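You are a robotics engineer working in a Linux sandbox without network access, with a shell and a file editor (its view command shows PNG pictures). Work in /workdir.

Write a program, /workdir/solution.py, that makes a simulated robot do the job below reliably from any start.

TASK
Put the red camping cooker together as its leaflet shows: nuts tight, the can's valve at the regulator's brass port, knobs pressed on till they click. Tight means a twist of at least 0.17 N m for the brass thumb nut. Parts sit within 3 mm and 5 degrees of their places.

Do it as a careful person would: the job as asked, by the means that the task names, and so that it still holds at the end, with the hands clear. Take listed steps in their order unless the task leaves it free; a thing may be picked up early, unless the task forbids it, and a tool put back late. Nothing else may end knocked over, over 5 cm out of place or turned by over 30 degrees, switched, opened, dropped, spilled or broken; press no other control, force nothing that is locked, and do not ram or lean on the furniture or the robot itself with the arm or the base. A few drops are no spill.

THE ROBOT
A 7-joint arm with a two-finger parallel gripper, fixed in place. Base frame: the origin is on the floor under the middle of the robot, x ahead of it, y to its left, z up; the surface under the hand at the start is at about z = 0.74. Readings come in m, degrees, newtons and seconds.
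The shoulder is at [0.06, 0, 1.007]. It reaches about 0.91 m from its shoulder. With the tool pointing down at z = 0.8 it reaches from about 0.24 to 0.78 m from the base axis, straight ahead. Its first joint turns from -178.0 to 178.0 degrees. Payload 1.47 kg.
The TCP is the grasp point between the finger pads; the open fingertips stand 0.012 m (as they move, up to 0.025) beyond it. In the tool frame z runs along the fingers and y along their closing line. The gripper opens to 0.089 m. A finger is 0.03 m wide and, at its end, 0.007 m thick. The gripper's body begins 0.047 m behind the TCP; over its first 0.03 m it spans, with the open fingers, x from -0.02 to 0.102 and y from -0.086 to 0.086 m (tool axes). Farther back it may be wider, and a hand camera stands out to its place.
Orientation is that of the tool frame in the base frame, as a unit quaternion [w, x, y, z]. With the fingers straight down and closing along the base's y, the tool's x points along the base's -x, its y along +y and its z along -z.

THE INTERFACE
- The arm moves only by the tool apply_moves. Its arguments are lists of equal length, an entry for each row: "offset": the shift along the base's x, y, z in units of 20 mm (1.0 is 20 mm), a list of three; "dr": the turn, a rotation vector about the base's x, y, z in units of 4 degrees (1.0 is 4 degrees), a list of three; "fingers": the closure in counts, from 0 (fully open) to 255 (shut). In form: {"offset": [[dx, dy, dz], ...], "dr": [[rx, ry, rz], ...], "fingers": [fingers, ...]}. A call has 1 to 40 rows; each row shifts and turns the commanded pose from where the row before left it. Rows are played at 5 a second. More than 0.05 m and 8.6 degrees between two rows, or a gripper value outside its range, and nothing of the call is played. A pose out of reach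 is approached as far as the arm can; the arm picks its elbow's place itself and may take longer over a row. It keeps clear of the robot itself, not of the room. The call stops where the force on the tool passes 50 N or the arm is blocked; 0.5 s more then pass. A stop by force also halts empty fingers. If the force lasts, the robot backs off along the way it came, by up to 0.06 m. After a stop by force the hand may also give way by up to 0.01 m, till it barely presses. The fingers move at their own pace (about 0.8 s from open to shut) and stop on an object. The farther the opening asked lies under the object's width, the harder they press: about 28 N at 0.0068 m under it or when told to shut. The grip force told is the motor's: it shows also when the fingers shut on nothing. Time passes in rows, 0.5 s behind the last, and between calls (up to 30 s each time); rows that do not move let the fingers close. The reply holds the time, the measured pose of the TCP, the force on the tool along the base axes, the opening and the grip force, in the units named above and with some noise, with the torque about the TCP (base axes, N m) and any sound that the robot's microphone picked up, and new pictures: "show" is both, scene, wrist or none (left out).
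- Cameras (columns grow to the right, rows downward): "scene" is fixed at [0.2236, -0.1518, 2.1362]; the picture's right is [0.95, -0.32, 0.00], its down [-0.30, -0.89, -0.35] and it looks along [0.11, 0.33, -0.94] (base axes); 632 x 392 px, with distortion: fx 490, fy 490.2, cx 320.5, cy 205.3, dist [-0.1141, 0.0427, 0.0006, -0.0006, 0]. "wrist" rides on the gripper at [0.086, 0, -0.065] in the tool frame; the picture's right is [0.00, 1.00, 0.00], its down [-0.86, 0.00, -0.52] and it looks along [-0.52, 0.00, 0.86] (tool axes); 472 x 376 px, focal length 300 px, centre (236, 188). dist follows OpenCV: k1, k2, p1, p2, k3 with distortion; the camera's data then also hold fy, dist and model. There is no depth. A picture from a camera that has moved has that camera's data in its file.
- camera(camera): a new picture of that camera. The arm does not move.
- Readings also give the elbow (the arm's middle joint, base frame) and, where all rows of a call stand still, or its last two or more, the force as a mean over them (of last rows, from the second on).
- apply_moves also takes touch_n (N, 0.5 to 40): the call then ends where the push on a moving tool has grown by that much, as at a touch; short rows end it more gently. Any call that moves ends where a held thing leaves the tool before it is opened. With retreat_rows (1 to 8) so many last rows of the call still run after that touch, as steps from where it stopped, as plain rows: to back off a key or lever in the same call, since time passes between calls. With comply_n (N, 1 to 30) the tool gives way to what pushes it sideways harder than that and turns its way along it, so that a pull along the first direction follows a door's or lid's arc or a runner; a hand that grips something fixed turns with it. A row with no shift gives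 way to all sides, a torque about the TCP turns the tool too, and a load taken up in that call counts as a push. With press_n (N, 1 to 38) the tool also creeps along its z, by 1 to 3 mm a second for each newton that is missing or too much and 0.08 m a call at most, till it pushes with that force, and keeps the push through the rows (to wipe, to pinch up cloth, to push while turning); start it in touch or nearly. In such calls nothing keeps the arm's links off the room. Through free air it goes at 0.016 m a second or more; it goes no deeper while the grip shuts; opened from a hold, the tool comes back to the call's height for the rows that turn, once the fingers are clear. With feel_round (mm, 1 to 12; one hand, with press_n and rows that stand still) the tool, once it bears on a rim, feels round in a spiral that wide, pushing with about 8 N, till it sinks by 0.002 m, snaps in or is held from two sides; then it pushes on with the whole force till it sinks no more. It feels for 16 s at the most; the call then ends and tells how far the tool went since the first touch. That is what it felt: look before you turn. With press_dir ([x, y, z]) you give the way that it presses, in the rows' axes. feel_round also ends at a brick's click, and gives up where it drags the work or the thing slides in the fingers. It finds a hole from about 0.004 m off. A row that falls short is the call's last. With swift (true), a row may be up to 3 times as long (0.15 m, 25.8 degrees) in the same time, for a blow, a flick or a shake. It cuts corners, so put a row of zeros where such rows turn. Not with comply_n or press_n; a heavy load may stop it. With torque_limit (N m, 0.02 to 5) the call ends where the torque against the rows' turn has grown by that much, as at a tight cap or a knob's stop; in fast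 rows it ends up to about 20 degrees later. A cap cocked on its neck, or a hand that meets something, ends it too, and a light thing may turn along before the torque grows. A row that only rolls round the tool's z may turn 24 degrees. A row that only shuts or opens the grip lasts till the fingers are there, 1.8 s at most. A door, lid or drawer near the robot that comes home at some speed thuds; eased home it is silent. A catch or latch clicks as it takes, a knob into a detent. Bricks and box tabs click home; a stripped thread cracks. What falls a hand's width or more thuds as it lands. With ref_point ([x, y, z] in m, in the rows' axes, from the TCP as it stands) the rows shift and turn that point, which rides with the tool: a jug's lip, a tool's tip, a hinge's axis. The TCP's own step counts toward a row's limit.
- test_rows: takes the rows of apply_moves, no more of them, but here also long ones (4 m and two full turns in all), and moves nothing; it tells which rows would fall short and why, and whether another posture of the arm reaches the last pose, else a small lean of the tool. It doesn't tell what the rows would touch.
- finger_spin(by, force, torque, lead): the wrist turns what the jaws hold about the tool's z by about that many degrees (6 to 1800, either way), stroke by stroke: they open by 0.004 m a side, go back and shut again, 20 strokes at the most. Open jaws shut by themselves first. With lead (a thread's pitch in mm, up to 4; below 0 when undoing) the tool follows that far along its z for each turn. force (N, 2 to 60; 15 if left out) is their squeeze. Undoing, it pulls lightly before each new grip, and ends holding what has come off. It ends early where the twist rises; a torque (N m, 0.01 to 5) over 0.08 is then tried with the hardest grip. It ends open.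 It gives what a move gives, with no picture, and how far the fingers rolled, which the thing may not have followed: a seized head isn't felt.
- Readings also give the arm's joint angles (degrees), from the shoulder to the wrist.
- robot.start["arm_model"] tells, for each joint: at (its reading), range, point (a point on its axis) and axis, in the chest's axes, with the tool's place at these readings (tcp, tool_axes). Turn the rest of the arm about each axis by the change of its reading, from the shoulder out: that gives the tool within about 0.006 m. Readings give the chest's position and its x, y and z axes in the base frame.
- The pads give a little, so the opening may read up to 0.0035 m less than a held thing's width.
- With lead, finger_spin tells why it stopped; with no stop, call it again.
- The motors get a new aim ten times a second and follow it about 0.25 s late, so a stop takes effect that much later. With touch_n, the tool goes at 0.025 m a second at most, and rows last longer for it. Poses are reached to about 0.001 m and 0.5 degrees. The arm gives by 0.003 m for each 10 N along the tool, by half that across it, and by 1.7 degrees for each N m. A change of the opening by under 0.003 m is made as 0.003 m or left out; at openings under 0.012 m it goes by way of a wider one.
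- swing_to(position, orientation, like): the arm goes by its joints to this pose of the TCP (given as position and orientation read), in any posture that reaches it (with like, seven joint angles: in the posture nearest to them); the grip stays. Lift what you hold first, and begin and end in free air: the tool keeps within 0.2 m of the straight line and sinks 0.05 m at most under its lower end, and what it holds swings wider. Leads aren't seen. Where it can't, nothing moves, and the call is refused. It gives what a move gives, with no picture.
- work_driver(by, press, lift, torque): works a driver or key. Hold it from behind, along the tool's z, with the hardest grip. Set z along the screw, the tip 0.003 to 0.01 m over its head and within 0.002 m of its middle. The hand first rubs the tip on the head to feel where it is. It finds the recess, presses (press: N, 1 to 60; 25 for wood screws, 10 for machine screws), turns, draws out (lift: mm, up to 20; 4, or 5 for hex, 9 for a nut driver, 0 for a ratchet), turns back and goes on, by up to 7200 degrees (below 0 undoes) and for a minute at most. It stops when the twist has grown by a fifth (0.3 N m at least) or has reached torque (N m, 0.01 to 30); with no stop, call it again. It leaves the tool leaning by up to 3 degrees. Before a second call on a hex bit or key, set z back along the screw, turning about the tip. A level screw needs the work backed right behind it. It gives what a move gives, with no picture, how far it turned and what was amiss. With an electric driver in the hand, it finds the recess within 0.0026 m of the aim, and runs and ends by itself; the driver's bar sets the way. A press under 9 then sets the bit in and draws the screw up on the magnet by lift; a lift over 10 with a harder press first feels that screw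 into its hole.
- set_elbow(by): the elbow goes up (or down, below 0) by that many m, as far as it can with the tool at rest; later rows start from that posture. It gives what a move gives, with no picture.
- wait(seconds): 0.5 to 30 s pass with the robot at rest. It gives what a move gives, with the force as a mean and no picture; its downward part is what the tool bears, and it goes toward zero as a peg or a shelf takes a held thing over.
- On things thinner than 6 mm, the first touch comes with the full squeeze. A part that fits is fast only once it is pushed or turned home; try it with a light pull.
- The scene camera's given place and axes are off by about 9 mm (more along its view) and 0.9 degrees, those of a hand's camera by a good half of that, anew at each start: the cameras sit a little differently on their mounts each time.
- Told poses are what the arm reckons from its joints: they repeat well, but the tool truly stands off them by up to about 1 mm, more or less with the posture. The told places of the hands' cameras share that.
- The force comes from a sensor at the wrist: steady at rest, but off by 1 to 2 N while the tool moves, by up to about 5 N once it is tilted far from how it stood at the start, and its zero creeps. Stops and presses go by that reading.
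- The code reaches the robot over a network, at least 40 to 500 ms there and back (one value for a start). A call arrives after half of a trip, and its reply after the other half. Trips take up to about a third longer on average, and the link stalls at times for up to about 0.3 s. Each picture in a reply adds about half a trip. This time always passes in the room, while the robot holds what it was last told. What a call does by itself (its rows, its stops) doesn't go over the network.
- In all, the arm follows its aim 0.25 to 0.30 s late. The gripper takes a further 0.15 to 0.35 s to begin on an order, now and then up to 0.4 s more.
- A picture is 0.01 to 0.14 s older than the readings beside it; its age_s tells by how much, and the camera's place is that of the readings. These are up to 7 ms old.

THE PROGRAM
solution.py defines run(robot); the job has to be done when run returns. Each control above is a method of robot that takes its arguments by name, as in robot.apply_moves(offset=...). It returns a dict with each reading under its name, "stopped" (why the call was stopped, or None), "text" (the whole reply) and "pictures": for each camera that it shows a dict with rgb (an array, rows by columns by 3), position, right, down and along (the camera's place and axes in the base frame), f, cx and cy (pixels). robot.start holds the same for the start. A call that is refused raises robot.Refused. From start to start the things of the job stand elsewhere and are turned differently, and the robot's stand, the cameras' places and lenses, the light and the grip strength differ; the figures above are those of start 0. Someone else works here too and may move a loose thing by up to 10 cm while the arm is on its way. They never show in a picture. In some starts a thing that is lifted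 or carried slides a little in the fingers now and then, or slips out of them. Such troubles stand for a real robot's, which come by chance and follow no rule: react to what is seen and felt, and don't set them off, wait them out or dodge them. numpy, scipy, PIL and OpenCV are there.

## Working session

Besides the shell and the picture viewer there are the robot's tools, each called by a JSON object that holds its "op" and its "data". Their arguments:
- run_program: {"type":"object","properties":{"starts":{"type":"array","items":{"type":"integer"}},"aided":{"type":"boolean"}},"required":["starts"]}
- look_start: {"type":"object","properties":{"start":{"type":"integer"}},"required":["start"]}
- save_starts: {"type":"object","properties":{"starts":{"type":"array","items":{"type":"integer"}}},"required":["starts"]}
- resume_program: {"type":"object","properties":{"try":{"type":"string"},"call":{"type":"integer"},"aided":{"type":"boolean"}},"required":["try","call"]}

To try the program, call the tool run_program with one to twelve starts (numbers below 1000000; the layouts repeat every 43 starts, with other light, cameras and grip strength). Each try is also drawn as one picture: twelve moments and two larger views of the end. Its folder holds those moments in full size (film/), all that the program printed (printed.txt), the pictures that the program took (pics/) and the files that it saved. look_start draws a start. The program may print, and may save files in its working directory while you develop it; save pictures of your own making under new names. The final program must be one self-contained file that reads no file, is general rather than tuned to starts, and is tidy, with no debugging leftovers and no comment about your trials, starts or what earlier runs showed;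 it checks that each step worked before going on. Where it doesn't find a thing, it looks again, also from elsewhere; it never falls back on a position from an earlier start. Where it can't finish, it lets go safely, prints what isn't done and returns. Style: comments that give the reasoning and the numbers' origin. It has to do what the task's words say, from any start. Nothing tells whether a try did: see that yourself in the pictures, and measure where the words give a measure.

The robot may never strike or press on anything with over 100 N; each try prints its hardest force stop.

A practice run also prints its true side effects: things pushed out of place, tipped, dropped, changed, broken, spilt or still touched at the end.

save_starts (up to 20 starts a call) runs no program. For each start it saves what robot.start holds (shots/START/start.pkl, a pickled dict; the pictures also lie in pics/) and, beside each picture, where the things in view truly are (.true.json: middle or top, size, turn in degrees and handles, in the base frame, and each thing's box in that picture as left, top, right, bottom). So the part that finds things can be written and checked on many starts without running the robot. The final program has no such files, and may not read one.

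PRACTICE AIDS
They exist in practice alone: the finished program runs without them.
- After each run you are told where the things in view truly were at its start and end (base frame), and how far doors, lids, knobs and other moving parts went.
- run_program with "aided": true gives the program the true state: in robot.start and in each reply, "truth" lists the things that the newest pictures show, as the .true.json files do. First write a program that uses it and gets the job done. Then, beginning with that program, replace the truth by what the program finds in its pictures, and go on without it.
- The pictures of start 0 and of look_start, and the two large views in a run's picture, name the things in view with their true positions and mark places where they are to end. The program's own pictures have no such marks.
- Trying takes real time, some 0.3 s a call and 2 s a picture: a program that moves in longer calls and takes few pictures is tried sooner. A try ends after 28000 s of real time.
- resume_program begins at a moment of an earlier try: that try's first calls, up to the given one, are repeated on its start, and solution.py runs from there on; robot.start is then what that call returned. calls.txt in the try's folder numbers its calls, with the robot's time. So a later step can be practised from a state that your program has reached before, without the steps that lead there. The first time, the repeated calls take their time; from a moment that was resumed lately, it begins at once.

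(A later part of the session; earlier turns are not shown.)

```bash
cd /workdir && cat dev/p0_head.py dev/p1_geom.py dev/p2_shape.py dev/p3_parts.py
```

```text
"""Assemble the red camping cooker in the order of its leaflet.

Lengths are in mm and angles in degrees; metres appear only where the robot is spoken to.
Poses are 4x4 matrices.  The dimensions of the things were measured on calibrated close-up
pictures; where the things stand is found anew from the cameras each time.
"""
import itertools
from dataclasses import dataclass, field
from functools import cache, cached_property

import cv2
import numpy as np
from scipy.spatial.transform import Rotation


# ---------------------------------------------------------------- geometry

def turn(axis, degrees):
    """4x4 rotation about 'x', 'y' or 'z'."""
    c, s = np.cos(np.radians(degrees)), np.sin(np.radians(degrees))
    i, j = {"x": (1, 2), "y": (2, 0), "z": (0, 1)}[axis]
    m = np.eye(4)
    m[i, i], m[i, j], m[j, i], m[j, j] = c, -s, s, c
    return m


def shift(x, y=None, z=None):
    m = np.eye(4)
    m[:3, 3] = x if y is None else (x, y, z)
    return m


def upright(x, y, z, yaw=0.0):
    return shift(x, y, z) @ turn("z", yaw)


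def screw(six):
    """Pose from a shift (mm) and a rotation vector (degrees)."""
    m = shift(six[:3])
    m[:3, :3] = cv2.Rodrigues(np.radians(np.asarray(six[3:], float)))[0]
    return m


def unscrew(pose):
    return np.r_[pose[:3, 3], Rotation.from_matrix(pose[:3, :3]).as_rotvec(degrees=True)]


def inverse(pose):
    m = np.eye(4)
    m[:3, :3] = pose[:3, :3].T
    m[:3, 3] = -pose[:3, :3].T @ pose[:3, 3]
    return m


def carry(pose, points):
    return np.asarray(points, float) @ pose[:3, :3].T + pose[:3, 3]


def wrap(degrees, period=360.0):
    return (degrees + period / 2) % period - period / 2


def heading(vector):
    return float(np.degrees(np.arctan2(vector[1], vector[0])))


def lean_of(pose):
    """Angle between the pose's z axis and the vertical, whichever way up."""
    return float(np.degrees(np.arccos(min(1.0, abs(pose[2, 2])))))


def raised(pose, by):
    return shift(0, 0, by) @ pose


def span(reach, step):
    """Values from -reach to reach, step apart, with 0 among them."""
    n = int(reach / step)
    return np.arange(-n, n + 1) * float(step)


class Shape:
    """A thing in its own frame: solids that hide, and edges that pictures show."""

    def __init__(self, spacing=2.0):
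        self.spacing = spacing
        self.solids = []        # (frame, low corner, high corner, radius or None, +1 or -1 for a hole)
        self.barrels = []       # (frame, radius, z0, z1): their outline depends on the eye
        self.points = np.zeros((0, 3))
        self.tangents = np.zeros((0, 3))

    def add(self, points, tangents, frame):
        self.points = np.vstack([self.points, carry(frame, points)])
        self.tangents = np.vstack([self.tangents, tangents @ frame[:3, :3].T])

    def line(self, a, b, frame=np.eye(4)):
        a, b = np.array(a, float), np.array(b, float)
        length = np.linalg.norm(b - a)
        n = max(1, round(length / self.spacing))
        self.add(a + np.outer((np.arange(n) + 0.5) / n, b - a), np.tile((b - a) / length, (n, 1)), frame)

    def loop(self, corners, frame=np.eye(4)):
        for a, b in zip(corners, corners[1:] + corners[:1]):
            self.line(a, b, frame)

    def rectangle(self, x0, x1, y0, y1, z, frame=np.eye(4)):
        self.loop([(x0, y0, z), (x1, y0, z), (x1, y1, z), (x0, y1, z)], frame)

    def circle(self, r, z, frame=np.eye(4)):
        a = np.linspace(0, 2 * np.pi, max(12, round(2 * np.pi * r / self.spacing)), endpoint=False)
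        self.add(np.c_[r * np.cos(a), r * np.sin(a), 0 * a + z], np.c_[-np.sin(a), np.cos(a), 0 * a], frame)

    def block(self, x0, x1, y0, y1, z0, z1, frame=np.eye(4), sign=1, edges="top foot side"):
        self.solids.append((frame, np.array([x0, y0, z0], float), np.array([x1, y1, z1], float), None, sign))
        for name, z in (("foot", z0), ("top", z1)):
            if name in edges:
                self.rectangle(x0, x1, y0, y1, z, frame)
        if "side" in edges:
            for x, y in ((x0, y0), (x1, y0), (x1, y1), (x0, y1)):
                self.line((x, y, z0), (x, y, z1), frame)

    def drum(self, r, z0, z1, frame=np.eye(4), sign=1, edges="top foot side"):
        self.solids.append((frame, np.array([-r, -r, z0], float), np.array([r, r, z1], float), r, sign))
        for name, z in (("foot", z0), ("top", z1)):
            if name in edges:
                self.circle(r, z, frame)
        if "side" in edges:
            self.barrels.append((frame, r, z0, z1))

    def hides(self, points, eye):
        """Which of the points have more than a graze of material between them and the eye."""
        material = np.zeros(len(points))
        for frame, low, high, r, sign in self.solids:
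            back = inverse(frame)
            p = carry(back, points)
            d = carry(back, eye) - p
            length = np.linalg.norm(d, axis=1)
            d = d / length[:, None] + 1e-9
            a, b = (low - p) / d, (high - p) / d
            enter = np.maximum(np.minimum(a, b).max(1), 0)
            leave = np.minimum(np.maximum(a, b).min(1), length)
            if r is not None:
                dd, pd = (d[:, :2] ** 2).sum(1), (p[:, :2] * d[:, :2]).sum(1)
                root = np.sqrt(np.maximum(pd ** 2 - dd * ((p[:, :2] ** 2).sum(1) - r * r), 0))
                enter, leave = np.maximum(enter, (-pd - root) / dd), np.minimum(leave, (-pd + root) / dd)
            material += sign * np.maximum(leave - enter, 0)
        return material > 0.5

    def edges(self, eye):
        """Points and tangents of the edges and outlines that an eye at this place sees."""
        outline = Shape(self.spacing)
        for frame, r, z0, z1 in self.barrels:
            e = carry(inverse(frame), eye)
            if np.hypot(e[0], e[1]) > 1.2 * r:
                for side in (-1, 1):
                    a = np.arctan2(e[1], e[0]) + side * np.arccos(r / np.hypot(e[0], e[1]))
                    outline.line((r * np.cos(a), r * np.sin(a), z0), (r * np.cos(a), r * np.sin(a), z1), frame)
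        points = np.vstack([self.points, outline.points])
        tangents = np.vstack([self.tangents, outline.tangents])
        seen = ~self.hides(points, eye)
        return points[seen], tangents[seen]

    @cached_property
    def skin(self):
        """Points all over the surface, 5 mm apart, to keep the hand away from."""
        faces = [self.points]
        for frame, low, high, r, sign in self.solids:
            axes = [np.linspace(a, b, int((b - a) / 5) + 2) for a, b in zip(low, high)]
            p = np.stack(np.meshgrid(*axes, indexing="ij"), -1).reshape(-1, 3)
            p = p[((p == low) | (p == high)).any(1)]
            if r is not None:
                p[:, :2] *= np.minimum(1, r / (np.hypot(p[:, 0], p[:, 1]) + 1e-9))[:, None]
            if sign > 0:
                faces.append(carry(frame, p))
        points = np.vstack(faces)
        for frame, low, high, r, sign in self.solids:
            if sign < 0:
                p = carry(inverse(frame), points)
                hollow = ((p > low + (0.1, 0.1, -0.1)) & (p < high - (0.1, 0.1, -0.1))).all(1)
                points = points[~(hollow & (r is None or np.hypot(p[:, 0], p[:, 1]) < r - 0.1))]
        return points


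# ---------------------------------------------------------------- the things
# Each frame lies in the middle of the thing's underside, z up.  The cooker's x runs to the
# right and its y to the rear as seen from the knobs.

TABLE = 740.0                           # as the task states it
DECK = 76.0                             # top of the cooker's body
JET = (-45.0, 17.0)
STUD_TOP, STUD_X = 89.0, 73.0           # the studs stand either side of the jet
STEM_TOP, STEM_Y = 86.0, -96.0
STEM_X = {"orange spark button": -100.0, "blue lock knob": 20.0, "black gas knob": 100.0}
BAY_X, BAY_FLOOR = 99.5, 9.0
POCKET_Y = -51.0
PLATE = 3.0                             # thickness of the drip plate
SOCKET_R, SOCKET_TOP = 80.0, 17.0
DIAGONALS = (45, 135, 225, 315)
PORT_Y, PORT_Z = 17.0, 34.0             # the face of the regulator's brass port
CAN_R, CAN_HALF = 25.2, 68.5
ALONG_Y = turn("x", -90)                # lays a drum's axis along y


def cooker_shape():
    s = Shape(3.0)
    s.block(-145, 145, -118, 118, 4, DECK, edges="top")
    s.block(-101, 11, -39, 73, BAY_FLOOR, DECK, sign=-1, edges="top")
    # The bay's outer walls are so thin that their inner edges would be confused with the outer.
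    s.block(57, 142, -74, 115, BAY_FLOOR, DECK, sign=-1, edges="")
    s.line((57, -74, DECK), (57, 115, DECK))
    s.line((57, -74, DECK), (142, -74, DECK))
    s.spacing = 1.5
    s.drum(18, BAY_FLOOR, 30, shift(*JET, 0), edges="top")
    s.drum(7.8, 30, 48, shift(*JET, 0), edges="side")
    for x in (-STUD_X, STUD_X):
        s.drum(2.9, DECK, STUD_TOP, shift(JET[0] + x, JET[1], 0), edges="side")
    for x in STEM_X.values():
        s.drum(2.9, DECK, STEM_TOP, shift(x, STEM_Y, 0), edges="side")
    for x, y in itertools.product((-27.5, 27.5), (15, 80)):     # the tips of the can's cradles
        s.block(-3.5, 3.5, -5, 5, BAY_FLOOR, 34.5, shift(BAY_X + x, y, 0), edges="top")
    return s


def burner_shape():
    s = Shape()
    s.drum(16, 0, 41.5, edges="foot side")
    s.drum(27, 41.5, 54.3)
    s.drum(20.5, 47.3, 54.3, sign=-1, edges="foot")
    s.circle(21.6, 54.3)
    s.drum(8.3, 0, 47.3, sign=-1)
    return s


def plate_shape():
    s = Shape(2.5)
    s.block(-88, 88, -88, 88, 0, PLATE, edges="top")
    s.drum(42, PLATE, 15.2, edges="top foot")
    s.drum(39, 0, 15.2, sign=-1, edges="top")
    for x in (-STUD_X, STUD_X):
        s.drum(4.1, 0, PLATE, shift(x, 0, 0), sign=-1, edges="top")
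    for angle in DIAGONALS:
        s.block(SOCKET_R - 16.5, SOCKET_R + 16.5, -6.4, 6.4, PLATE, SOCKET_TOP, turn("z", angle))
    return s


def nut_shape():
    s = Shape(1.2)
    s.drum(7.6, 0, 9.3, edges="foot side")
    s.drum(12.2, 9.3, 22)
    s.drum(3, 0, 22, sign=-1)
    return s


def flame_ring_shape():
    s = Shape()
    s.drum(19.5, 0, 7.2, edges="")
    s.drum(26, 7.2, 19.2)
    s.drum(12, 0, 19.2, sign=-1, edges="foot")
    s.circle(13, 19.2)
    return s


def burner_top_shape():
    s = Shape()
    s.drum(11.5, 0, 7, edges="")
    s.drum(28, 7, 15)
    return s


def guard_shape():
    s = Shape(3.0)
    s.drum(46, 0, 28)
    s.drum(43, 0, 28, sign=-1)
    return s


def pan_arm_shape():
    """The frame is under the foot; the nose points along -x."""
    s = Shape(1.2)
    s.block(-12, 12, -2, 2, 0, 40, edges="")
    s.block(-43, 8, -2, 2, 37, 44, edges="")
    s.block(-27, -12, -2, 2, 33.5, 37, edges="")
    profile = [(-12, 0), (12, 0), (12, 40), (8, 44), (-43, 44), (-43, 37), (-12, 30)]
    for y in (-2, 2):
        s.loop([(x, y, z) for x, z in profile])
    for x, z in profile[:-1]:
        s.line((x, -2, z), (x, 2, z))
    return s


def regulator_shape():
    s = Shape(1.5)
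    s.block(-18, 18, -13, 13, 0, 54)
    s.drum(11, 13, PORT_Y, shift(0, 0, PORT_Z) @ ALONG_Y, edges="top side")
    s.loop([(-9, -8, 54), (9, -8, 54), (0, 9.5, 54)])           # the arrow points to the port
    return s


def can_shape():
    """The can lies along y with its valve at -y, as it does in the cooker."""
    s = Shape(2.5)
    axis = shift(0, 0, CAN_R) @ ALONG_Y
    s.drum(CAN_R, -41.5, 64.4, axis)
    for y in (-18, 54):                                         # borders of the label
        s.circle(CAN_R, y, axis)
    s.drum(14, -61.5, -41.5, axis, edges="foot")
    s.drum(3.5, -CAN_HALF, -61.5, axis, edges="")
    return s


def cover_shape():
    s = Shape(3.0)
    s.block(-41, 41, -93, 93, 0, 8, edges="")                   # the lip that enters the bay
    s.block(-45, 45, -97, 97, 8, 10.2, edges="top")
    s.spacing = 1.5
    s.block(-6, 6, -29, 29, 10.2, 26)
    return s


def knob_shape(r, height):
    s = Shape(1.2)
    s.drum(r, 0, height - 2)                                    # the top 2 mm are bevelled
    s.drum(r - 2, height - 2, height, edges="")
    return s


def leaflet_shape():
    """An A3 board that leans back by 30 degrees; the frame is under the middle of its foot."""
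    s = Shape(6.0)
    s.block(-210, 210, 0, 297, -4, 0, shift(0, 0, 9) @ turn("x", 60), edges="top")
    return s


def table_shape():
    s = Shape(12.0)
    s.rectangle(-450, 450, -350, 350, 0)
    return s


def rack_shape():
    """The wooden holder of the pan arms, which stand across it."""
    s = Shape(3.0)
    s.block(-35, 35, -85, 85, 0, 12, edges="top")
    return s


ROUND = [turn("z", a) for a in range(0, 360, 15)]
HALF_TURN = [np.eye(4), turn("z", 180)]
ROLLED = [shift(0, 0, CAN_R) @ turn("y", a) @ shift(0, 0, -CAN_R) for a in (0, 12, -12, 24, -24, 36, -36)]


@dataclass(eq=False)
class Kind:
    name: str
    shape: Shape
    colour: str
    width: float = 0.0          # the opening while it is held
    tips: tuple = (0, 0, 0)     # the point between the fingertips while it is held
    jaws: tuple = (0, 180)      # headings of the tool's x at which the jaws fit it
    alike: list = field(default_factory=lambda: [np.eye(4)])    # turns that leave it the same
    stand: float = 0.0          # height of its underside over the table while it waits
    play: float = 8.0           # room beside each finger on the way down to it
    entry: float = 0.0          # how far it slides into its place


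COOKER = Kind("red camping cooker", cooker_shape(), "red")
BURNER = Kind("burner body", burner_shape(), "grey", 54, (0, 0, 36), (0,), ROUND, entry=20)
DRIP_PLATE = Kind("steel drip plate", plate_shape(), "grey", 84, (0, 0, 4.5), range(0, 180, 15), HALF_TURN, entry=13)
NUT = Kind("brass thumb nut", nut_shape(), "brass", 24.4, (0, 0, 7), (0,), ROUND, entry=10)
FLAME_RING = Kind("brass flame ring", flame_ring_shape(), "brass", 52, (0, 0, 8.5), (0,), ROUND, entry=7)
BURNER_TOP = Kind("black burner top", burner_top_shape(), "black", 56, (0, 0, 3), (0,), ROUND, entry=7)
# The guard is wider than the jaws open, so it is taken by its wall; the flat inner finger
# bridges the wall's curve by 2.7 mm.
GUARD = Kind("wind guard ring", guard_shape(), "grey", 5.7, (0, 43.1, 14), (0, 180), ROUND, entry=12)
PAN_ARM = Kind("black pan arm", pan_arm_shape(), "black", 4, (-5, 0, 20), stand=12, entry=14)
REGULATOR = Kind("gas regulator", regulator_shape(), "grey", 36, (0, 0, 34), (90, 270), entry=9)
CAN = Kind("slim butane can", can_shape(), "orange", 2 * CAN_R, (0, 6, CAN_R - 7), (90, 270), ROLLED, stand=6, entry=12)
COVER = Kind("red bay cover", cover_shape(), "red", 12, (0, 0, 12), (90, 270), HALF_TURN, entry=8)
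ORANGE = Kind("orange spark button", knob_shape(11, 17), "orange", 22, (0, 0, 3), (0,), ROUND, entry=10)
BLUE = Kind("blue lock knob", knob_shape(13.2, 24), "blue", 26.4, (0, 0, 4), (0,), ROUND, entry=10)
BLACK = Kind("black gas knob", knob_shape(16.7, 20), "black", 33.4, (0, 0, 3), (0,), ROUND, entry=10)
KNOBS = (ORANGE, BLUE, BLACK)
LEAFLET = Kind("leaflet", leaflet_shape(), "grey")
TABLE_TOP = Kind("table", table_shape(), "grey", alike=HALF_TURN)
RACK = Kind("pan arm holder", rack_shape(), "wood")


@dataclass(eq=False)
class Thing:
    kind: Kind
    pose: np.ndarray
    mounted: bool = False
```

```bash
cd /workdir && cat dev/p4_vision.py dev/p5_arm.py
```

```text
# ---------------------------------------------------------------- seeing

# Middle and half width of the hue, least and most saturation, and most value of each colour.
COLOURS = {"red": (0, 14, 0.5, 1, 9), "orange": (22, 11, 0.55, 1, 9), "brass": (45, 15, 0.35, 1, 9),
           "wood": (36, 14, 0.2, 0.8, 9), "blue": (220, 25, 0.4, 1, 9), "black": (0, 180, 0, 0.6, 0.4),
           "grey": (0, 180, 0, 0.3, 9)}


def sample(image, uv):
    uv = uv.astype(np.float32)
    return cv2.remap(image, uv[..., 0], uv[..., 1], cv2.INTER_LINEAR)


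def edge_field(image, floor=None):
    """Per pixel (cos, sin) of twice the edge normal's angle: length 1 on an edge, 0 off it.

    Doubling the angle makes light-on-dark and dark-on-light the same, which matters because
    the metal parts are now darker, now brighter than the table.  Also gives the floor, the
    squared contrast that counts as half an edge.
    """
    gx, gy = cv2.Sobel(image, -1, 1, 0, scale=1 / 8), cv2.Sobel(image, -1, 0, 1, scale=1 / 8)
    xx, yy, xy = (gx * gx).sum(2), (gy * gy).sum(2), (gx * gy).sum(2)
    floor = floor or 12.0 + 6.0 * float(np.median(xx + yy))     # well above the picture's grain
    return np.dstack([xx - yy, 2 * xy]) / (xx + yy + floor)[..., None], floor


def camera_pose(picture):
    pose = shift(1000 * np.array(picture["position"]))
    axes = np.array([picture["right"], picture["down"], picture["along"]]).T
    pose[:3, :3] = Rotation.from_matrix(axes).as_matrix()
    return pose


class View:
    """A pinhole picture, the pose of its camera, and the fingers that stand in it."""

    def __init__(self, picture, pose, tool=None, gap=None):
        rgb = picture["rgb"]
        self.f, self.centre = picture["f"], np.array([picture["cx"], picture["cy"]])
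        if "dist" in picture:
            lens = np.array([[self.f, 0, picture["cx"]], [0, picture["fy"], picture["cy"]], [0, 0, 1]])
            plain = lens.copy()
            plain[1, 1] = self.f
            rgb = cv2.undistort(rgb, lens, np.asarray(picture["dist"], float), None, plain)
        self.image = cv2.GaussianBlur(rgb.astype(np.float32), (0, 0), 0.7)
        self.field, self.floor = edge_field(self.image)
        self.pose, self.tool, self.gap = pose, tool, gap

    @cached_property
    def hsv(self):
        """Hue, saturation and value, balanced so that the brightest pale surface is white."""
        pixels = self.image[::4, ::4].reshape(-1, 3)
        darkest = pixels.min(1)
        low, high = np.percentile(darkest, (75, 95))
        white = np.median(pixels[(darkest >= low) & (darkest <= high)], axis=0)
        return cv2.cvtColor(self.image / white, cv2.COLOR_RGB2HSV)

    def painted(self, colour):
        hue, saturation, value = self.hsv.transpose(2, 0, 1)
        middle, width, least, most, brightest = COLOURS[colour]
        return ((np.abs(wrap(hue - middle)) <= width) & (saturation >= least) & (saturation <= most)
                & (value <= brightest))

    def on_level(self, uv, z):
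        """Where the rays of these pixels meet the height z."""
        rays = np.c_[(uv - self.centre) / self.f, np.ones(len(uv))] @ self.pose[:3, :3].T
        return self.pose[:3, 3] + rays * (z - self.pose[2, 3]) / np.minimum(rays[:, 2:], -1e-3)

    def project(self, points):
        p = carry(inverse(self.pose), points)
        return self.centre + self.f * p[..., :2] / np.maximum(p[..., 2:], 1.0)

    def shows(self, points, blockers=()):
        """Which points lie in the picture, hidden neither by the fingers nor by the blockers."""
        uv = self.project(points)
        seen = ((uv > 3) & (uv < np.array(self.image.shape[1::-1]) - 4)).all(1)
        fingers = [] if self.tool is None else [(finger_shape(round(self.gap)), self.tool)]
        for shape, pose in list(blockers) + fingers:
            back = inverse(pose)
            seen[seen] = ~shape.hides(carry(back, points[seen]), carry(back, self.pose[:3, 3]))
        return seen

    def edges(self, shape, pose, blockers=()):
        """The shape's edges that this view should show, in the shape's frame."""
        points, tangents = shape.edges(carry(inverse(pose), self.pose[:3, 3]))
        seen = self.shows(carry(pose, points), blockers)
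        return points[seen], tangents[seen]

    def normals(self, points, tangents):
        """Pixels of edge points (base frame) and the edges' unit normals in the picture."""
        uv = self.project(points)
        along = self.project(points + 0.2 * tangents) - uv
        along /= np.linalg.norm(along, axis=-1, keepdims=True) + 1e-9
        return uv, along[..., ::-1] * (-1, 1)

    def match(self, points, tangents, pose, reach):
        """Look up to reach pixels to either side of each edge point for the picture's own edge.

        Gives its offset, its weight, the point in camera axes, and how the predicted offset
        grows as that point moves.
        """
        world = carry(pose, points)
        uv, normal = self.normals(world, tangents @ pose[:3, :3].T)
        steps = span(reach + 1, 0.5)
        profile = sample(self.image, uv[:, None] + normal[:, None] * steps[:, None])
        slope = np.linalg.norm(profile[:, 2:] - profile[:, :-2], axis=2)
        before, peak, after, steps = slope[:, :-2], slope[:, 1:-1], slope[:, 2:], steps[2:-2]
        merit = np.sqrt(peak) * ((peak >= before) & (peak > after)) * np.exp(-(steps / reach) ** 2)
        best = np.arange(len(uv)), merit.argmax(1)
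        bend = np.minimum(before[best] - 2 * peak[best] + after[best], -1e-6)
        offset = steps[best[1]] + np.clip(0.25 * (before[best] - after[best]) / bend, -0.25, 0.25)
        weight = (merit[best] > 0) * peak[best] ** 2 / (peak[best] ** 2 + 60)
        p = carry(inverse(self.pose), world)
        gain = np.c_[normal, -(normal * p[:, :2]).sum(1) / p[:, 2]] * self.f / p[:, 2:]
        return offset, weight, p, gain


def sweep(views, shape, poses, blockers=()):
    """Mean agreement (-1 to 1) of the pictures' edges with the shape at each of the poses.

    The poses lie close together, so the edges in sight are those of the middle one.
    """
    poses = np.asarray(poses)
    total, count = np.zeros(len(poses)), 1
    for view in views:
        points, tangents = view.edges(shape, poses[len(poses) // 2], blockers)
        skip = len(points) // 250 + 1
        points, tangents = points[::skip], tangents[::skip]
        if len(points) == 0:
            continue
        for start in range(0, len(poses), 1000):
            some = poses[start:start + 1000]
            turns = some[:, :3, :3].transpose(0, 2, 1)
            uv, n = view.normals(points @ turns + some[:, None, :3, 3], tangents @ turns)
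            seen = sample(view.field, uv)
            agree = seen[..., 0] * (n[..., 0] ** 2 - n[..., 1] ** 2) + seen[..., 1] * 2 * n[..., 0] * n[..., 1]
            total[start:start + 1000] += agree.sum(1)
        count += len(points)
    return total / count


def nearby(pose, reach, step, yaws=(0,)):
    """Poses on a level grid round the given one, which comes in the middle of the list."""
    return np.array([shift(x, y, 0) @ shift(pose[:3, 3]) @ turn("z", a) @ shift(-pose[:3, 3]) @ pose
                     for a in yaws for x in span(reach, step) for y in span(reach, step)])


def twist_rows(points, gain):
    """Rows of a Jacobian for a small shift (mm) and turn (degrees) of the points' frame."""
    return np.c_[gain, np.radians(np.cross(points, gain))]


def fit(views, shape, pose, spread, blockers=(), frame=None, reaches=(3, 2, 1.5, 1.5)):
    """Move the pose until the shape's edges lie on those in the views (robust Gauss-Newton).

    spread is how far it may be off in each of the six freedoms of frame, which by default has
    the base's axes and lies at the thing.  Also gives the share of its edges that were found.
    """
    frame = shift(pose[:3, 3]) if frame is None else frame
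    stiffness = np.diag(1 / np.maximum(spread, 1e-4) ** 2)
    edges = [(view, *view.edges(shape, pose, blockers)) for view in views]
    edges = [e for e in edges if len(e[1])]
    change, fitted, found = np.zeros(6), pose, [0.0]
    for reach in reaches if edges else ():
        normal, pull, found = stiffness.copy(), -stiffness @ change, []
        for view, points, tangents in edges:
            offset, weight, _, gain = view.match(points, tangents, fitted, reach)
            found.extend((weight > 0.25) & (np.abs(offset) < 0.9))
            weight = weight / (1 + (3 * offset / reach) ** 2)
            rows = twist_rows(carry(inverse(frame) @ fitted, points), gain @ view.pose[:3, :3].T @ frame[:3, :3])
            normal += rows.T @ (rows * weight[:, None])
            pull += rows.T @ (weight * offset)
        change = change + np.linalg.solve(normal, pull)
        fitted = frame @ screw(change) @ inverse(frame) @ pose
    return fitted, float(np.mean(found))


def calibrate(views, mount, pose, reaches):
    """Fit the hand camera's mount and the cooker's pose together to views from several sides.

    Turning the hand turns the mount's error with it while the cooker stays, which tells the two
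    apart.  The spreads are the stated error of the mount, and a cooker flat on the table.
    """
    stiffness = np.diag(1 / np.array([6, 6, 6, 0.7, 0.7, 0.7, 20, 20, 3, 1e-4, 1e-4, 5]) ** 2)
    change, start = np.zeros(12), (mount, pose)
    for reach in reaches:
        normal, pull = stiffness.copy(), -stiffness @ change
        for view in views:
            view.pose = view.tool @ mount
            points, tangents = view.edges(COOKER.shape, pose)
            if len(points):
                offset, weight, p, gain = view.match(points, tangents, pose, reach)
                weight = weight / (1 + (3 * offset / reach) ** 2)
                rows = np.c_[-twist_rows(p, gain), twist_rows(points, gain @ view.pose[:3, :3].T @ pose[:3, :3])]
                normal += rows.T @ (rows * weight[:, None])
                pull += rows.T @ (weight * offset)
        change += np.linalg.solve(normal, pull)
        mount, pose = start[0] @ screw(change[:6]), start[1] @ screw(change[6:])
    for view in views:
        view.pose = view.tool @ mount
    return mount, pose


# ---------------------------------------------------------------- the hand and the arm

OPEN = 88.8
DOWN = turn("x", 180)
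MOUNT = shift(86, 0, -65) @ turn("y", -31.11) @ turn("z", 90)    # the hand camera as it is stated
# Narrower than the joints' ranges: with its elbow stretched to under 50 degrees the arm is so
# near its reach that it misses poses by centimetres, and behind it stands its own mast.
LOWEST = np.array([-170, -32, -170, 50, -165, -85, -168])
HIGHEST = np.array([170, 110, 170, 175, 165, 165, 168])


class Trouble(Exception):
    """A step did not work out."""


class NoWay(Trouble):
    """A pose is out of reach or the way to it is blocked."""


def tip_depth(gap):
    """How far the fingertips stand beyond the TCP: they swing on links 55 mm long."""
    return float(np.sqrt(55 ** 2 - (gap / 2 - 8.9) ** 2) - 30)


@cache
def hand_boxes(gap):
    """Boxes (low corner, high corner) round the hand, in the tool frame."""
    g, t = gap / 2, tip_depth(gap)
    finger = [((-16, g, t - 45), (16, g + 6.5, t)),             # pad
              ((-14, g, t - 45), (14, g + 12, t - 16)),         # rib
              ((-17, g, t - 62), (17, g + 24, t - 39)),         # knuckle
              ((-20, g, -90), (20, g + 42, t - 58))]            # links
    other = [((x0, -y1, z0), (x1, -y0, z1)) for (x0, y0, z0), (x1, y1, z1) in finger]
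    body = [((-20, -g, -80), (20, g, -47)), ((-42, -62, -150), (42, 62, -75)),
            ((66, -22, -90), (104, 22, -47)), ((30, -12, -150), (90, 12, -80))]
    return np.array(finger + other + body, float)


@cache
def finger_shape(gap):
    """The fingers as they hide things from the hand camera, with a rim of 1 mm for their blur."""
    s = Shape()
    for (x0, y0, z0), (x1, y1, z1) in hand_boxes(gap)[[0, 1, 2, 4, 5, 6]]:
        s.block(x0 - 1, x1 + 1, y0 - 0.5, y1 + 0.5, z0, z1 + 1, edges="")
    return s


class Arm:
    """The robot's controls in mm and 4x4 poses, and its kinematics."""

    def __init__(self, robot):
        self.robot = robot
        model, chest = robot.start["arm_model"], np.array(robot.start["chest position"])
        self.rest = np.array(model["at"])
        self.pivots = 1000 * (np.array(model["point"]) + chest)
        self.axes = np.array(model["axis"]) / np.linalg.norm(model["axis"], axis=1, keepdims=True)
        self.rest_tool = shift(1000 * (np.array(model["tcp"]) + chest))
        self.rest_tool[:3, :3] = Rotation.from_matrix(np.array(model["tool_axes"]).T).as_matrix()
        self.mount = MOUNT
        self.opening = OPEN
        self.read(robot.start)

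    def forward(self, joints):
        """Tool poses, joint pivots and joint axes for rows of joint angles."""
        turns = self.axes * np.radians(joints - self.rest)[..., None]
        turns = Rotation.from_rotvec(turns.reshape(-1, 3)).as_matrix().reshape(-1, 7, 3, 3)
        link = np.tile(np.eye(4), (len(joints), 1, 1))
        step, pivots, axes = link.copy(), [], []
        for i in range(7):
            pivots.append(link[:, :3, :3] @ self.pivots[i] + link[:, :3, 3])
            axes.append(link[:, :3, :3] @ self.axes[i])
            step[:, :3, :3], step[:, :3, 3] = turns[:, i], self.pivots[i] - turns[:, i] @ self.pivots[i]
            link = link @ step
        return link @ self.rest_tool, np.stack(pivots, 1), np.stack(axes, 1)

    def solve(self, poses, swivel=0.0):
        """Elbow-up joint angles for tool poses, with the third joint held at swivel.

        Also gives the degrees left to the nearest joint limit, below 0 where out of reach.
        """
        poses, free = np.asarray(poses), [0, 1, 3, 4, 5, 6]
        wrist = poses[:, :3, 3] - 250 * poses[:, :3, 2] - self.pivots[0]
        joints = np.tile([0, 10, swivel, 100, 0, 80, 0.0], (len(poses), 1))
        joints[:, 0] = np.degrees(np.arctan2(wrist[:, 1], wrist[:, 0])) - 0.8 * swivel
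        joints[:, 6] = joints[:, 0] - np.degrees(np.arctan2(poses[:, 0, 1], -poses[:, 1, 1]))
        for _ in range(16):
            tool, pivots, axes = self.forward(joints)
            twist = Rotation.from_matrix(poses[:, :3, :3] @ tool[:, :3, :3].transpose(0, 2, 1)).as_rotvec()
            error = np.c_[poses[:, :3, 3] - tool[:, :3, 3], 300 * twist]
            rows = np.concatenate([np.cross(axes, tool[:, None, :3, 3] - pivots), 300 * axes], 2)[:, free]
            step = np.degrees(np.linalg.solve(rows @ rows.transpose(0, 2, 1) + 100 * np.eye(6),
                                              rows @ error[..., None])[..., 0])
            joints[:, free] += step * np.minimum(1, 25 / (np.abs(step).max(1, keepdims=True) + 1e-9))
        joints = wrap(joints)
        margin = np.minimum(joints - LOWEST, HIGHEST - joints).min(1)
        return joints, np.where(np.linalg.norm(error, axis=1) < 0.5, margin, -99.0)

    def read(self, reply):
        self.reply = reply
        self.tool = shift(1000 * np.array(reply["position"]))
        self.tool[:3, :3] = Rotation.from_quat(np.roll(reply["orientation"], -1)).as_matrix()
        self.joints = np.array(reply["joint angles"], float)
        self.gap = 1000 * reply["finger_gap"]
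        self.force = np.array(reply.get("mean force", reply["wrist_force"]), float)
        return reply["stopped"]

    def move(self, goal=None, step=25.0, still=0, **options):
        """Go straight to the goal in rows of at most step mm; tells why it stopped, if it did."""
        goal = self.tool if goal is None else goal
        way = goal[:3, 3] - self.tool[:3, 3]
        twist = Rotation.from_matrix(goal[:3, :3] @ self.tool[:3, :3].T).as_rotvec(degrees=True)
        n = int(min(40 - still, max(1, np.ceil(np.linalg.norm(way) / step), np.ceil(np.linalg.norm(twist) / 6))))
        closure = round(float(np.clip(255 * (1 - self.opening / OPEN), 0, 255)))
        return self.read(self.robot.apply_moves(
            offset=[(way / n / 20).tolist()] * n + [[0, 0, 0]] * still,
            dr=[(twist / n / 4).tolist()] * n + [[0, 0, 0]] * still,
            fingers=[closure] * (n + still), **options))

    def swing(self, joints):
        pose = self.forward(joints[None])[0][0]
        try:
            stopped = self.read(self.robot.swing_to(
                position=(pose[:3, 3] / 1000).tolist(), like=joints.tolist(),
                orientation=np.roll(Rotation.from_matrix(pose[:3, :3]).as_quat(), 1).tolist()))
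        except self.robot.Refused as refusal:
            raise NoWay(f"the arm refused a swing: {refusal}") from refusal
        if stopped:
            raise Trouble(f"a swing was stopped: {stopped}")

    def fingers(self, opening):
        self.opening = opening
        self.move(still=2)

    def look(self):
        """A view from the hand camera.  Its stated axes are finer than the tool's quaternion."""
        picture = self.robot.camera(camera="wrist")["pictures"]["wrist"]
        tool = self.tool.copy()
        tool[:3, :3] = camera_pose(picture)[:3, :3] @ MOUNT[:3, :3].T
        return View(picture, tool @ self.mount, tool, self.gap)
```

```bash
cd /workdir && cat dev/p6_room.py dev/p7_search.py
```

```text
# ---------------------------------------------------------------- finding room to move

HOVER = 45.0                # from this far above a grip, the camera looks straight at the thing
SWIVELS = (0, 30, -30)      # the elbow off to one side gets the wrist's roll past its limit
LEANS = (0, 10, -10, 20, -20, 30, -30, 40, -40, 50)


def box_corners(boxes):
    return np.array([[box[i][0], box[j][1], box[k][2]]
                     for box in boxes for i, j, k in itertools.product((0, 1), repeat=3)])


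def folded(azimuth, roll):
    """Joint angles that hold the tool upright, high and near the base, clear of everything."""
    return np.array([azimuth, -10, 0, 115, 0, 75, roll], float)


def hand_on(kind, jaw, lean):
    """The tool's pose in a thing's frame, leaning about the line on which the jaws close.

    A leaning finger takes the thing near its low corner, which keeps that corner off the table.
    """
    corner = 8 * np.clip(lean / 20, -1, 1)
    return (shift(kind.tips) @ shift(0, 0, 7 * abs(np.sin(np.radians(lean)))) @ turn("z", jaw) @ DOWN
            @ turn("y", lean) @ shift(corner, 0, -tip_depth(kind.width)))


def wide(kind):
    """The opening on the way down to a thing."""
    return min(OPEN, kind.width + 2 * kind.play)


def loose(kind):
    """The opening that lets a thing go; the fingers make no change under 3 mm."""
    return min(OPEN, max(kind.width + 6, 13))


@dataclass
class Grip:
    hand: np.ndarray        # the tool's pose in the frame of the thing
    swivel: float
    cost: float


class Room:
    """What stands where, and how near the robot comes to it."""

    def __init__(self, arm):
        self.arm = arm
        self.things = []
        self.swivel = 0                     # that of the last route
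        self.walls = np.zeros((0, 4))       # rows n with n . (x, y, z, 1) = distance from a wall

    def cloud(self, without=None, near=None):
        """Surface points of the things; near a pose, only those that a hand there could reach."""
        points = np.vstack([np.zeros((0, 3))] + [carry(t.pose, t.kind.shape.skin)
                                                 for t in self.things if t is not without])
        if near is not None:
            away, up = np.linalg.norm(points[:, :2] - near[:2, 3], axis=1), points[:, 2] - near[2, 3]
            points = points[(up > -12) & (away < 110 + 3 * np.maximum(up, 0))]
        return points

    def blockers(self, thing):
        """The things that may hide this one."""
        return [(t.kind.shape, t.pose) for t in self.things
                if t is not thing and np.linalg.norm(t.pose[:3, 3] - thing.pose[:3, 3]) < 280]

    def clearance(self, joints, gap, cloud, load=None):
        """The least distance, up to 30 mm, of hand, load (a box in the tool frame) and forearm.

        Walls count as 15 mm nearer, being known less well than the things, and the table as 6 mm
        farther, since its height is known best and the fingertips have to come close to it.
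        """
        tools, pivots, _ = self.arm.forward(joints[None])
        tool, elbow, wrist = tools[0], pivots[0, 3], pivots[0, 5]
        boxes = hand_boxes(round(gap))
        boxes = boxes if load is None else np.vstack([boxes, load[None]])
        p = carry(inverse(tool), cloud)
        p = p[((p > boxes[:, 0].min(0) - 30) & (p < boxes[:, 1].max(0) + 30)).all(1)]
        x, y, z = np.abs(p.T[:, None] - boxes.mean(1).T[..., None]) - np.ptp(boxes, axis=1).T[..., None] / 2
        least = np.maximum(np.maximum(x, y), z).min(initial=30)
        corners = carry(tool, box_corners(boxes))
        balls = np.vstack([carry(tool, [(0, 0, -190), (0, 0, -250)]), np.linspace(wrist, elbow, 5)])
        radii = np.array([50, 50, 90, 80, 70, 70, 80])
        high = cloud[cloud[:, 2] > balls[:, 2].min() - 120]
        least = min(least, (np.linalg.norm(high[:, None] - balls, axis=2) - radii).min(initial=30))
        for wall in self.walls:
            least = min(least, (corners @ wall[:3]).min() + wall[3] - 15,
                        (balls @ wall[:3] - radii).min() + wall[3] - 15)
        return min(least, corners[:, 2].min() - TABLE + 6)

    def best_grip(self, kind, pose, hand, checks, rise):
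        """The cheapest way to have the hand so on a thing at this pose, among its equal turns.

        checks are the (opening, cloud) pairs that have to be clear, and the arm must also reach
        the pose that lies rise mm higher.  Costs grow as joint limits and obstacles come near.
        """
        hands = np.array([same @ hand for same in kind.alike])
        options = []
        for swivel in SWIVELS:
            joints, margin = self.arm.solve(np.vstack([pose @ hands, raised(pose, rise) @ hands]), swivel)
            margin = np.minimum(margin[:len(hands)], margin[len(hands):])
            options += [(12 / (margin[i] + 3) + abs(swivel) / 30 + (lean_of(kind.alike[i]) / 20) ** 2
                         + abs(joints[i, 6]) / 500, i, swivel, joints[i])
                        for i in np.flatnonzero(margin > 0)]
        best, tried = None, set()
        for cost, i, swivel, joints in sorted(options, key=lambda option: option[0]):
            if (best and cost + 0.3 > best.cost) or i in tried:
                continue
            tried.add(i)
            least = min(self.clearance(joints, gap, cloud) for gap, cloud in checks)
            cost += max(0, 12 / max(least, 1e-3) - 2)
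            if least > 0.5 and (best is None or cost < best.cost):
                best = Grip(hands[i], swivel, cost)
        return best

    def grips(self, thing, seat, leans=LEANS):
        """A grip at the thing and the same grip at the seat, or None if no grip suits both."""
        kind, best, best_cost = thing.kind, None, np.inf
        at_thing = [(wide(kind), self.cloud(near=thing.pose)), (kind.width, self.cloud(thing, thing.pose))]
        at_seat = [(loose(kind), self.cloud(thing, seat))]
        for lean, jaw in itertools.product(leans, kind.jaws):
            cost = (lean / 15) ** 2
            if cost > best_cost:
                break
            hand = hand_on(kind, jaw, lean)
            pick = self.best_grip(kind, thing.pose, hand, at_thing, HOVER)
            if pick and cost + pick.cost < best_cost:
                put = self.best_grip(kind, seat, hand, at_seat, HOVER)
                if put and cost + pick.cost + put.cost < best_cost:
                    best, best_cost = (pick, put), cost + pick.cost + put.cost
        return best

    def aloft(self, tool, swivel, height, corners):
        """Joints with the hand and its load that high over the table, drawn in if out of reach."""
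        rise = max(0.0, TABLE + height - carry(tool, corners)[:, 2].min())
        outward = np.r_[tool[:2, 3], 0] / np.linalg.norm(tool[:2, 3])
        pulls = (0, -15, 15, -30, 30, -60, 60, -100, 100, -150)
        joints, margin = self.arm.solve([shift(pull * outward) @ raised(tool, rise) for pull in pulls], swivel)
        return joints[np.argmax(margin > -3)] if (margin > -3).any() else None

    def route(self, goal, swivel, held=None, load=None):
        """Joint angles to swing through on the way to the goal: as low as is clear.

        The least height, 75 mm, passes over any loose part, also one that has been moved unseen.
        """
        arm, cloud = self.arm, self.cloud(held)
        joints, margin = arm.solve([goal], swivel)
        if margin[0] < -5:
            raise NoWay("a pose is out of reach")
        start, end = arm.joints, joints[0]
        boxes = hand_boxes(round(arm.gap))
        corners = box_corners(boxes if load is None else np.vstack([boxes, load[None]]))
        wanted = min(22, *(self.clearance(q, arm.gap, cloud, load) - 2 for q in (start, end)))
        for drawn_in, height in itertools.product((False, True), (75, 110, 150, 220, 300)):
            first, last = self.aloft(arm.tool, self.swivel, height, corners), self.aloft(goal, swivel, height, corners)
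            if first is None or last is None:
                continue
            stops = [start, first, last, end]
            if drawn_in:
                stops[2:2] = [folded(q[0] + 0.8 * q[2], q[6]) for q in (first, last)]
            path = [start]
            for stop in stops[1:]:
                if np.abs(stop - path[-1]).max() > 1:
                    # A swing may stray only 0.2 m from the straight line, so wide ones are split.
                    path.extend(np.linspace(path[-1], stop, int(abs(stop[0] - path[-1][0]) / 55) + 2)[1:])
            between = (q for a, b in zip(path, path[1:])
                       for q in np.linspace(a, b, int(np.abs((b - a) * (3, 3, 2, 2, 1, 1, 0.5)).max() / 6) + 2)[1:])
            if all(self.clearance(q, arm.gap, cloud, load) > wanted for q in between):
                self.swivel = swivel
                return path[1:]
        raise NoWay("there is no clear way for the arm")


# ---------------------------------------------------------------- searching

class Plan:
    """The views' edges laid on level planes and averaged: a plan of the place, height by height.

    An edge that truly lies at a plane's height falls on the same spot from every view, while
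    edges at other heights smear out.
    """
    CELL = 1.5

    def __init__(self, views, frame, half_x, half_y, hiders=()):
        self.views, self.size = views, (int(2 * half_x / self.CELL), int(2 * half_y / self.CELL))
        self.corner = frame @ shift(-half_x, -half_y, 0)
        self.masks, self.levels = [], {}
        for view in views:
            mask = np.zeros(view.image.shape[:2], np.uint8)
            mask[3:-3, 3:-3] = 1
            clouds = [carry(t.pose, t.kind.shape.points) for t in hiders]
            if view.tool is not None:
                clouds += [carry(view.tool, box_corners([box])) for box in hand_boxes(round(view.gap))[[0, 1, 4, 5]]]
            for cloud in clouds:
                cv2.fillConvexPoly(mask, cv2.convexHull(view.project(cloud).clip(-9e3, 9e3).astype(np.int32)), 0)
            self.masks.append(cv2.erode(mask, np.ones((5, 5))))

    def level(self, z):
        if z not in self.levels:
            total, count = 0.0, np.float32(0.5)
            for view, mask in zip(self.views, self.masks):
                to_camera = (inverse(view.pose) @ self.corner @ shift(0, 0, z))[:3, [0, 1, 3]]
                lens = np.array([[view.f, 0, view.centre[0]], [0, view.f, view.centre[1]], [0, 0, 1]])
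                warp = dict(M=lens @ to_camera * (self.CELL, self.CELL, 1), dsize=self.size,
                            flags=cv2.INTER_LINEAR | cv2.WARP_INVERSE_MAP)
                seen = cv2.warpPerspective(mask, **warp)[..., None]
                total = total + seen * edge_field(cv2.warpPerspective(view.image, **warp), view.floor)[0]
                count = count + seen
            self.levels[z] = total / count
        return self.levels[z]

    def candidates(self, kind, rest, count, yaws=None):
        """The likeliest poses of a thing that rests so (its pose relative to a level frame).

        Big things are sought on a coarser plan, so that steps of 4 degrees do for all sizes.
        """
        points, tangents = kind.shape.edges(carry(inverse(rest), (0, 0, 5000)))
        points, tangents = carry(rest, points), tangents @ rest[:3, :3].T
        flat = np.flatnonzero(np.abs(tangents[:, 2]) < 0.3)
        flat = flat[np.linspace(0, len(flat) - 1, min(len(flat), 90)).astype(int)]
        points, tangents = points[flat], tangents[flat]
        radius = np.hypot(points[:, 0], points[:, 1]).max()
        coarser = int(max(1, radius / 25 / self.CELL + 0.5))
        cell, rim = coarser * self.CELL, int(radius / coarser / self.CELL) + 2
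        heights, width, height = 4 * np.round(points[:, 2] / 4), self.size[0] // coarser, self.size[1] // coarser
        fields = {z: np.pad(cv2.resize(self.level(z)[:height * coarser, :width * coarser], (width, height),
                                       interpolation=cv2.INTER_AREA).transpose(2, 0, 1),
                            ((0, 0), (rim, rim), (rim, rim))) for z in set(heights)}
        if yaws is None:
            yaws = [0] if kind.alike is ROUND and lean_of(rest) < 1 else range(0, 360, 4)
        best, best_yaw = np.full((height, width), -1, np.float32), np.zeros((height, width))
        for yaw in yaws:
            score = np.zeros_like(best)
            cells = np.round(carry(turn("z", yaw), points) / cell).astype(int) + rim
            angles = 2 * (np.arctan2(tangents[:, 1], tangents[:, 0]) + np.radians(yaw + 90))
            for (x, y, _), angle, z in zip(cells, angles, heights):
                for channel, share in zip(fields[z], (np.cos(angle), np.sin(angle))):
                    score = cv2.scaleAdd(channel[y:y + height, x:x + width], share, score)
            best_yaw[score > best] = yaw
            best = np.maximum(best, score)
        poses = []
        for _ in range(count):
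            y, x = np.unravel_index(best.argmax(), best.shape)
            place = np.array([x, y]) * cell + (cell - self.CELL) / 2
            poses.append(self.corner @ upright(*place, 0, best_yaw[y, x]) @ rest)
            cv2.circle(best, (int(x), int(y)), max(4, rim // 4), -1, -1)
        return poses, cell


def tint(views, kind, pose, blockers=()):
    """The share of a thing's surface in sight that has its colour."""
    skin = kind.shape.skin[len(kind.shape.points):]
    skin, hits = skin[::len(skin) // 150 + 1], [0.0]
    for view in views:
        facing = carry(pose, skin[~kind.shape.hides(skin, carry(inverse(pose), view.pose[:3, 3]))])
        u, v = view.project(facing[view.shows(facing, blockers)]).round().astype(int).T
        hits.extend(view.painted(kind.colour)[v, u])
    return float(np.mean(hits))


def sharpen(views, kind, pose, reach, blockers=()):
    """From a pose within reach mm to the fitted one; also gives how well the edges agree there."""
    radius = np.linalg.norm(kind.shape.points[:, :2], axis=1).max()
    spins = kind.alike is not ROUND or lean_of(pose) > 1
    while reach > 1:
        step = max(1.0, reach / 4)
        poses = nearby(pose, reach, step, np.degrees(span(reach, step) / radius) if spins else (0,))
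        pose, reach = poses[sweep(views, kind.shape, poses, blockers).argmax()], step
    pose, _ = fit(views, kind.shape, pose, level(2, 2 * spins), blockers)
    return pose, float(sweep(views, kind.shape, [pose], blockers)[0])


def level(xy, yaw=0.0, z=0.0):
    """The spread of a thing that stands flat."""
    return np.array([xy, xy, z, 0, 0, yaw])


def aim(eye, target, roll=0.0):
    """The tool pose that has the camera at eye look at target; at roll 0 it is on the hand's far side."""
    along = (target - eye) / np.linalg.norm(target - eye)
    right = np.cross(along, turn("z", heading(eye) + roll)[:3, 0])
    right /= np.linalg.norm(right)
    camera = shift(eye)
    camera[:3, :3] = np.array([right, np.cross(along, right), along]).T
    return camera @ inverse(MOUNT)


def reddest_spot(view):
    """Where, within the arm's reach, the view shows the most red at about the cooker's height."""
    spots = view.on_level(np.argwhere(view.painted("red"))[:, ::-1], TABLE + 60)
    spots = spots[np.hypot(spots[:, 0], spots[:, 1]) < 900]
    spots = spots[::len(spots) // 600 + 1]
    if len(spots) < 20:
        return None
    near = np.linalg.norm(spots[:, None] - spots, axis=2) < 150
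    return spots[near[near.sum(1).argmax()]].mean(0)
```

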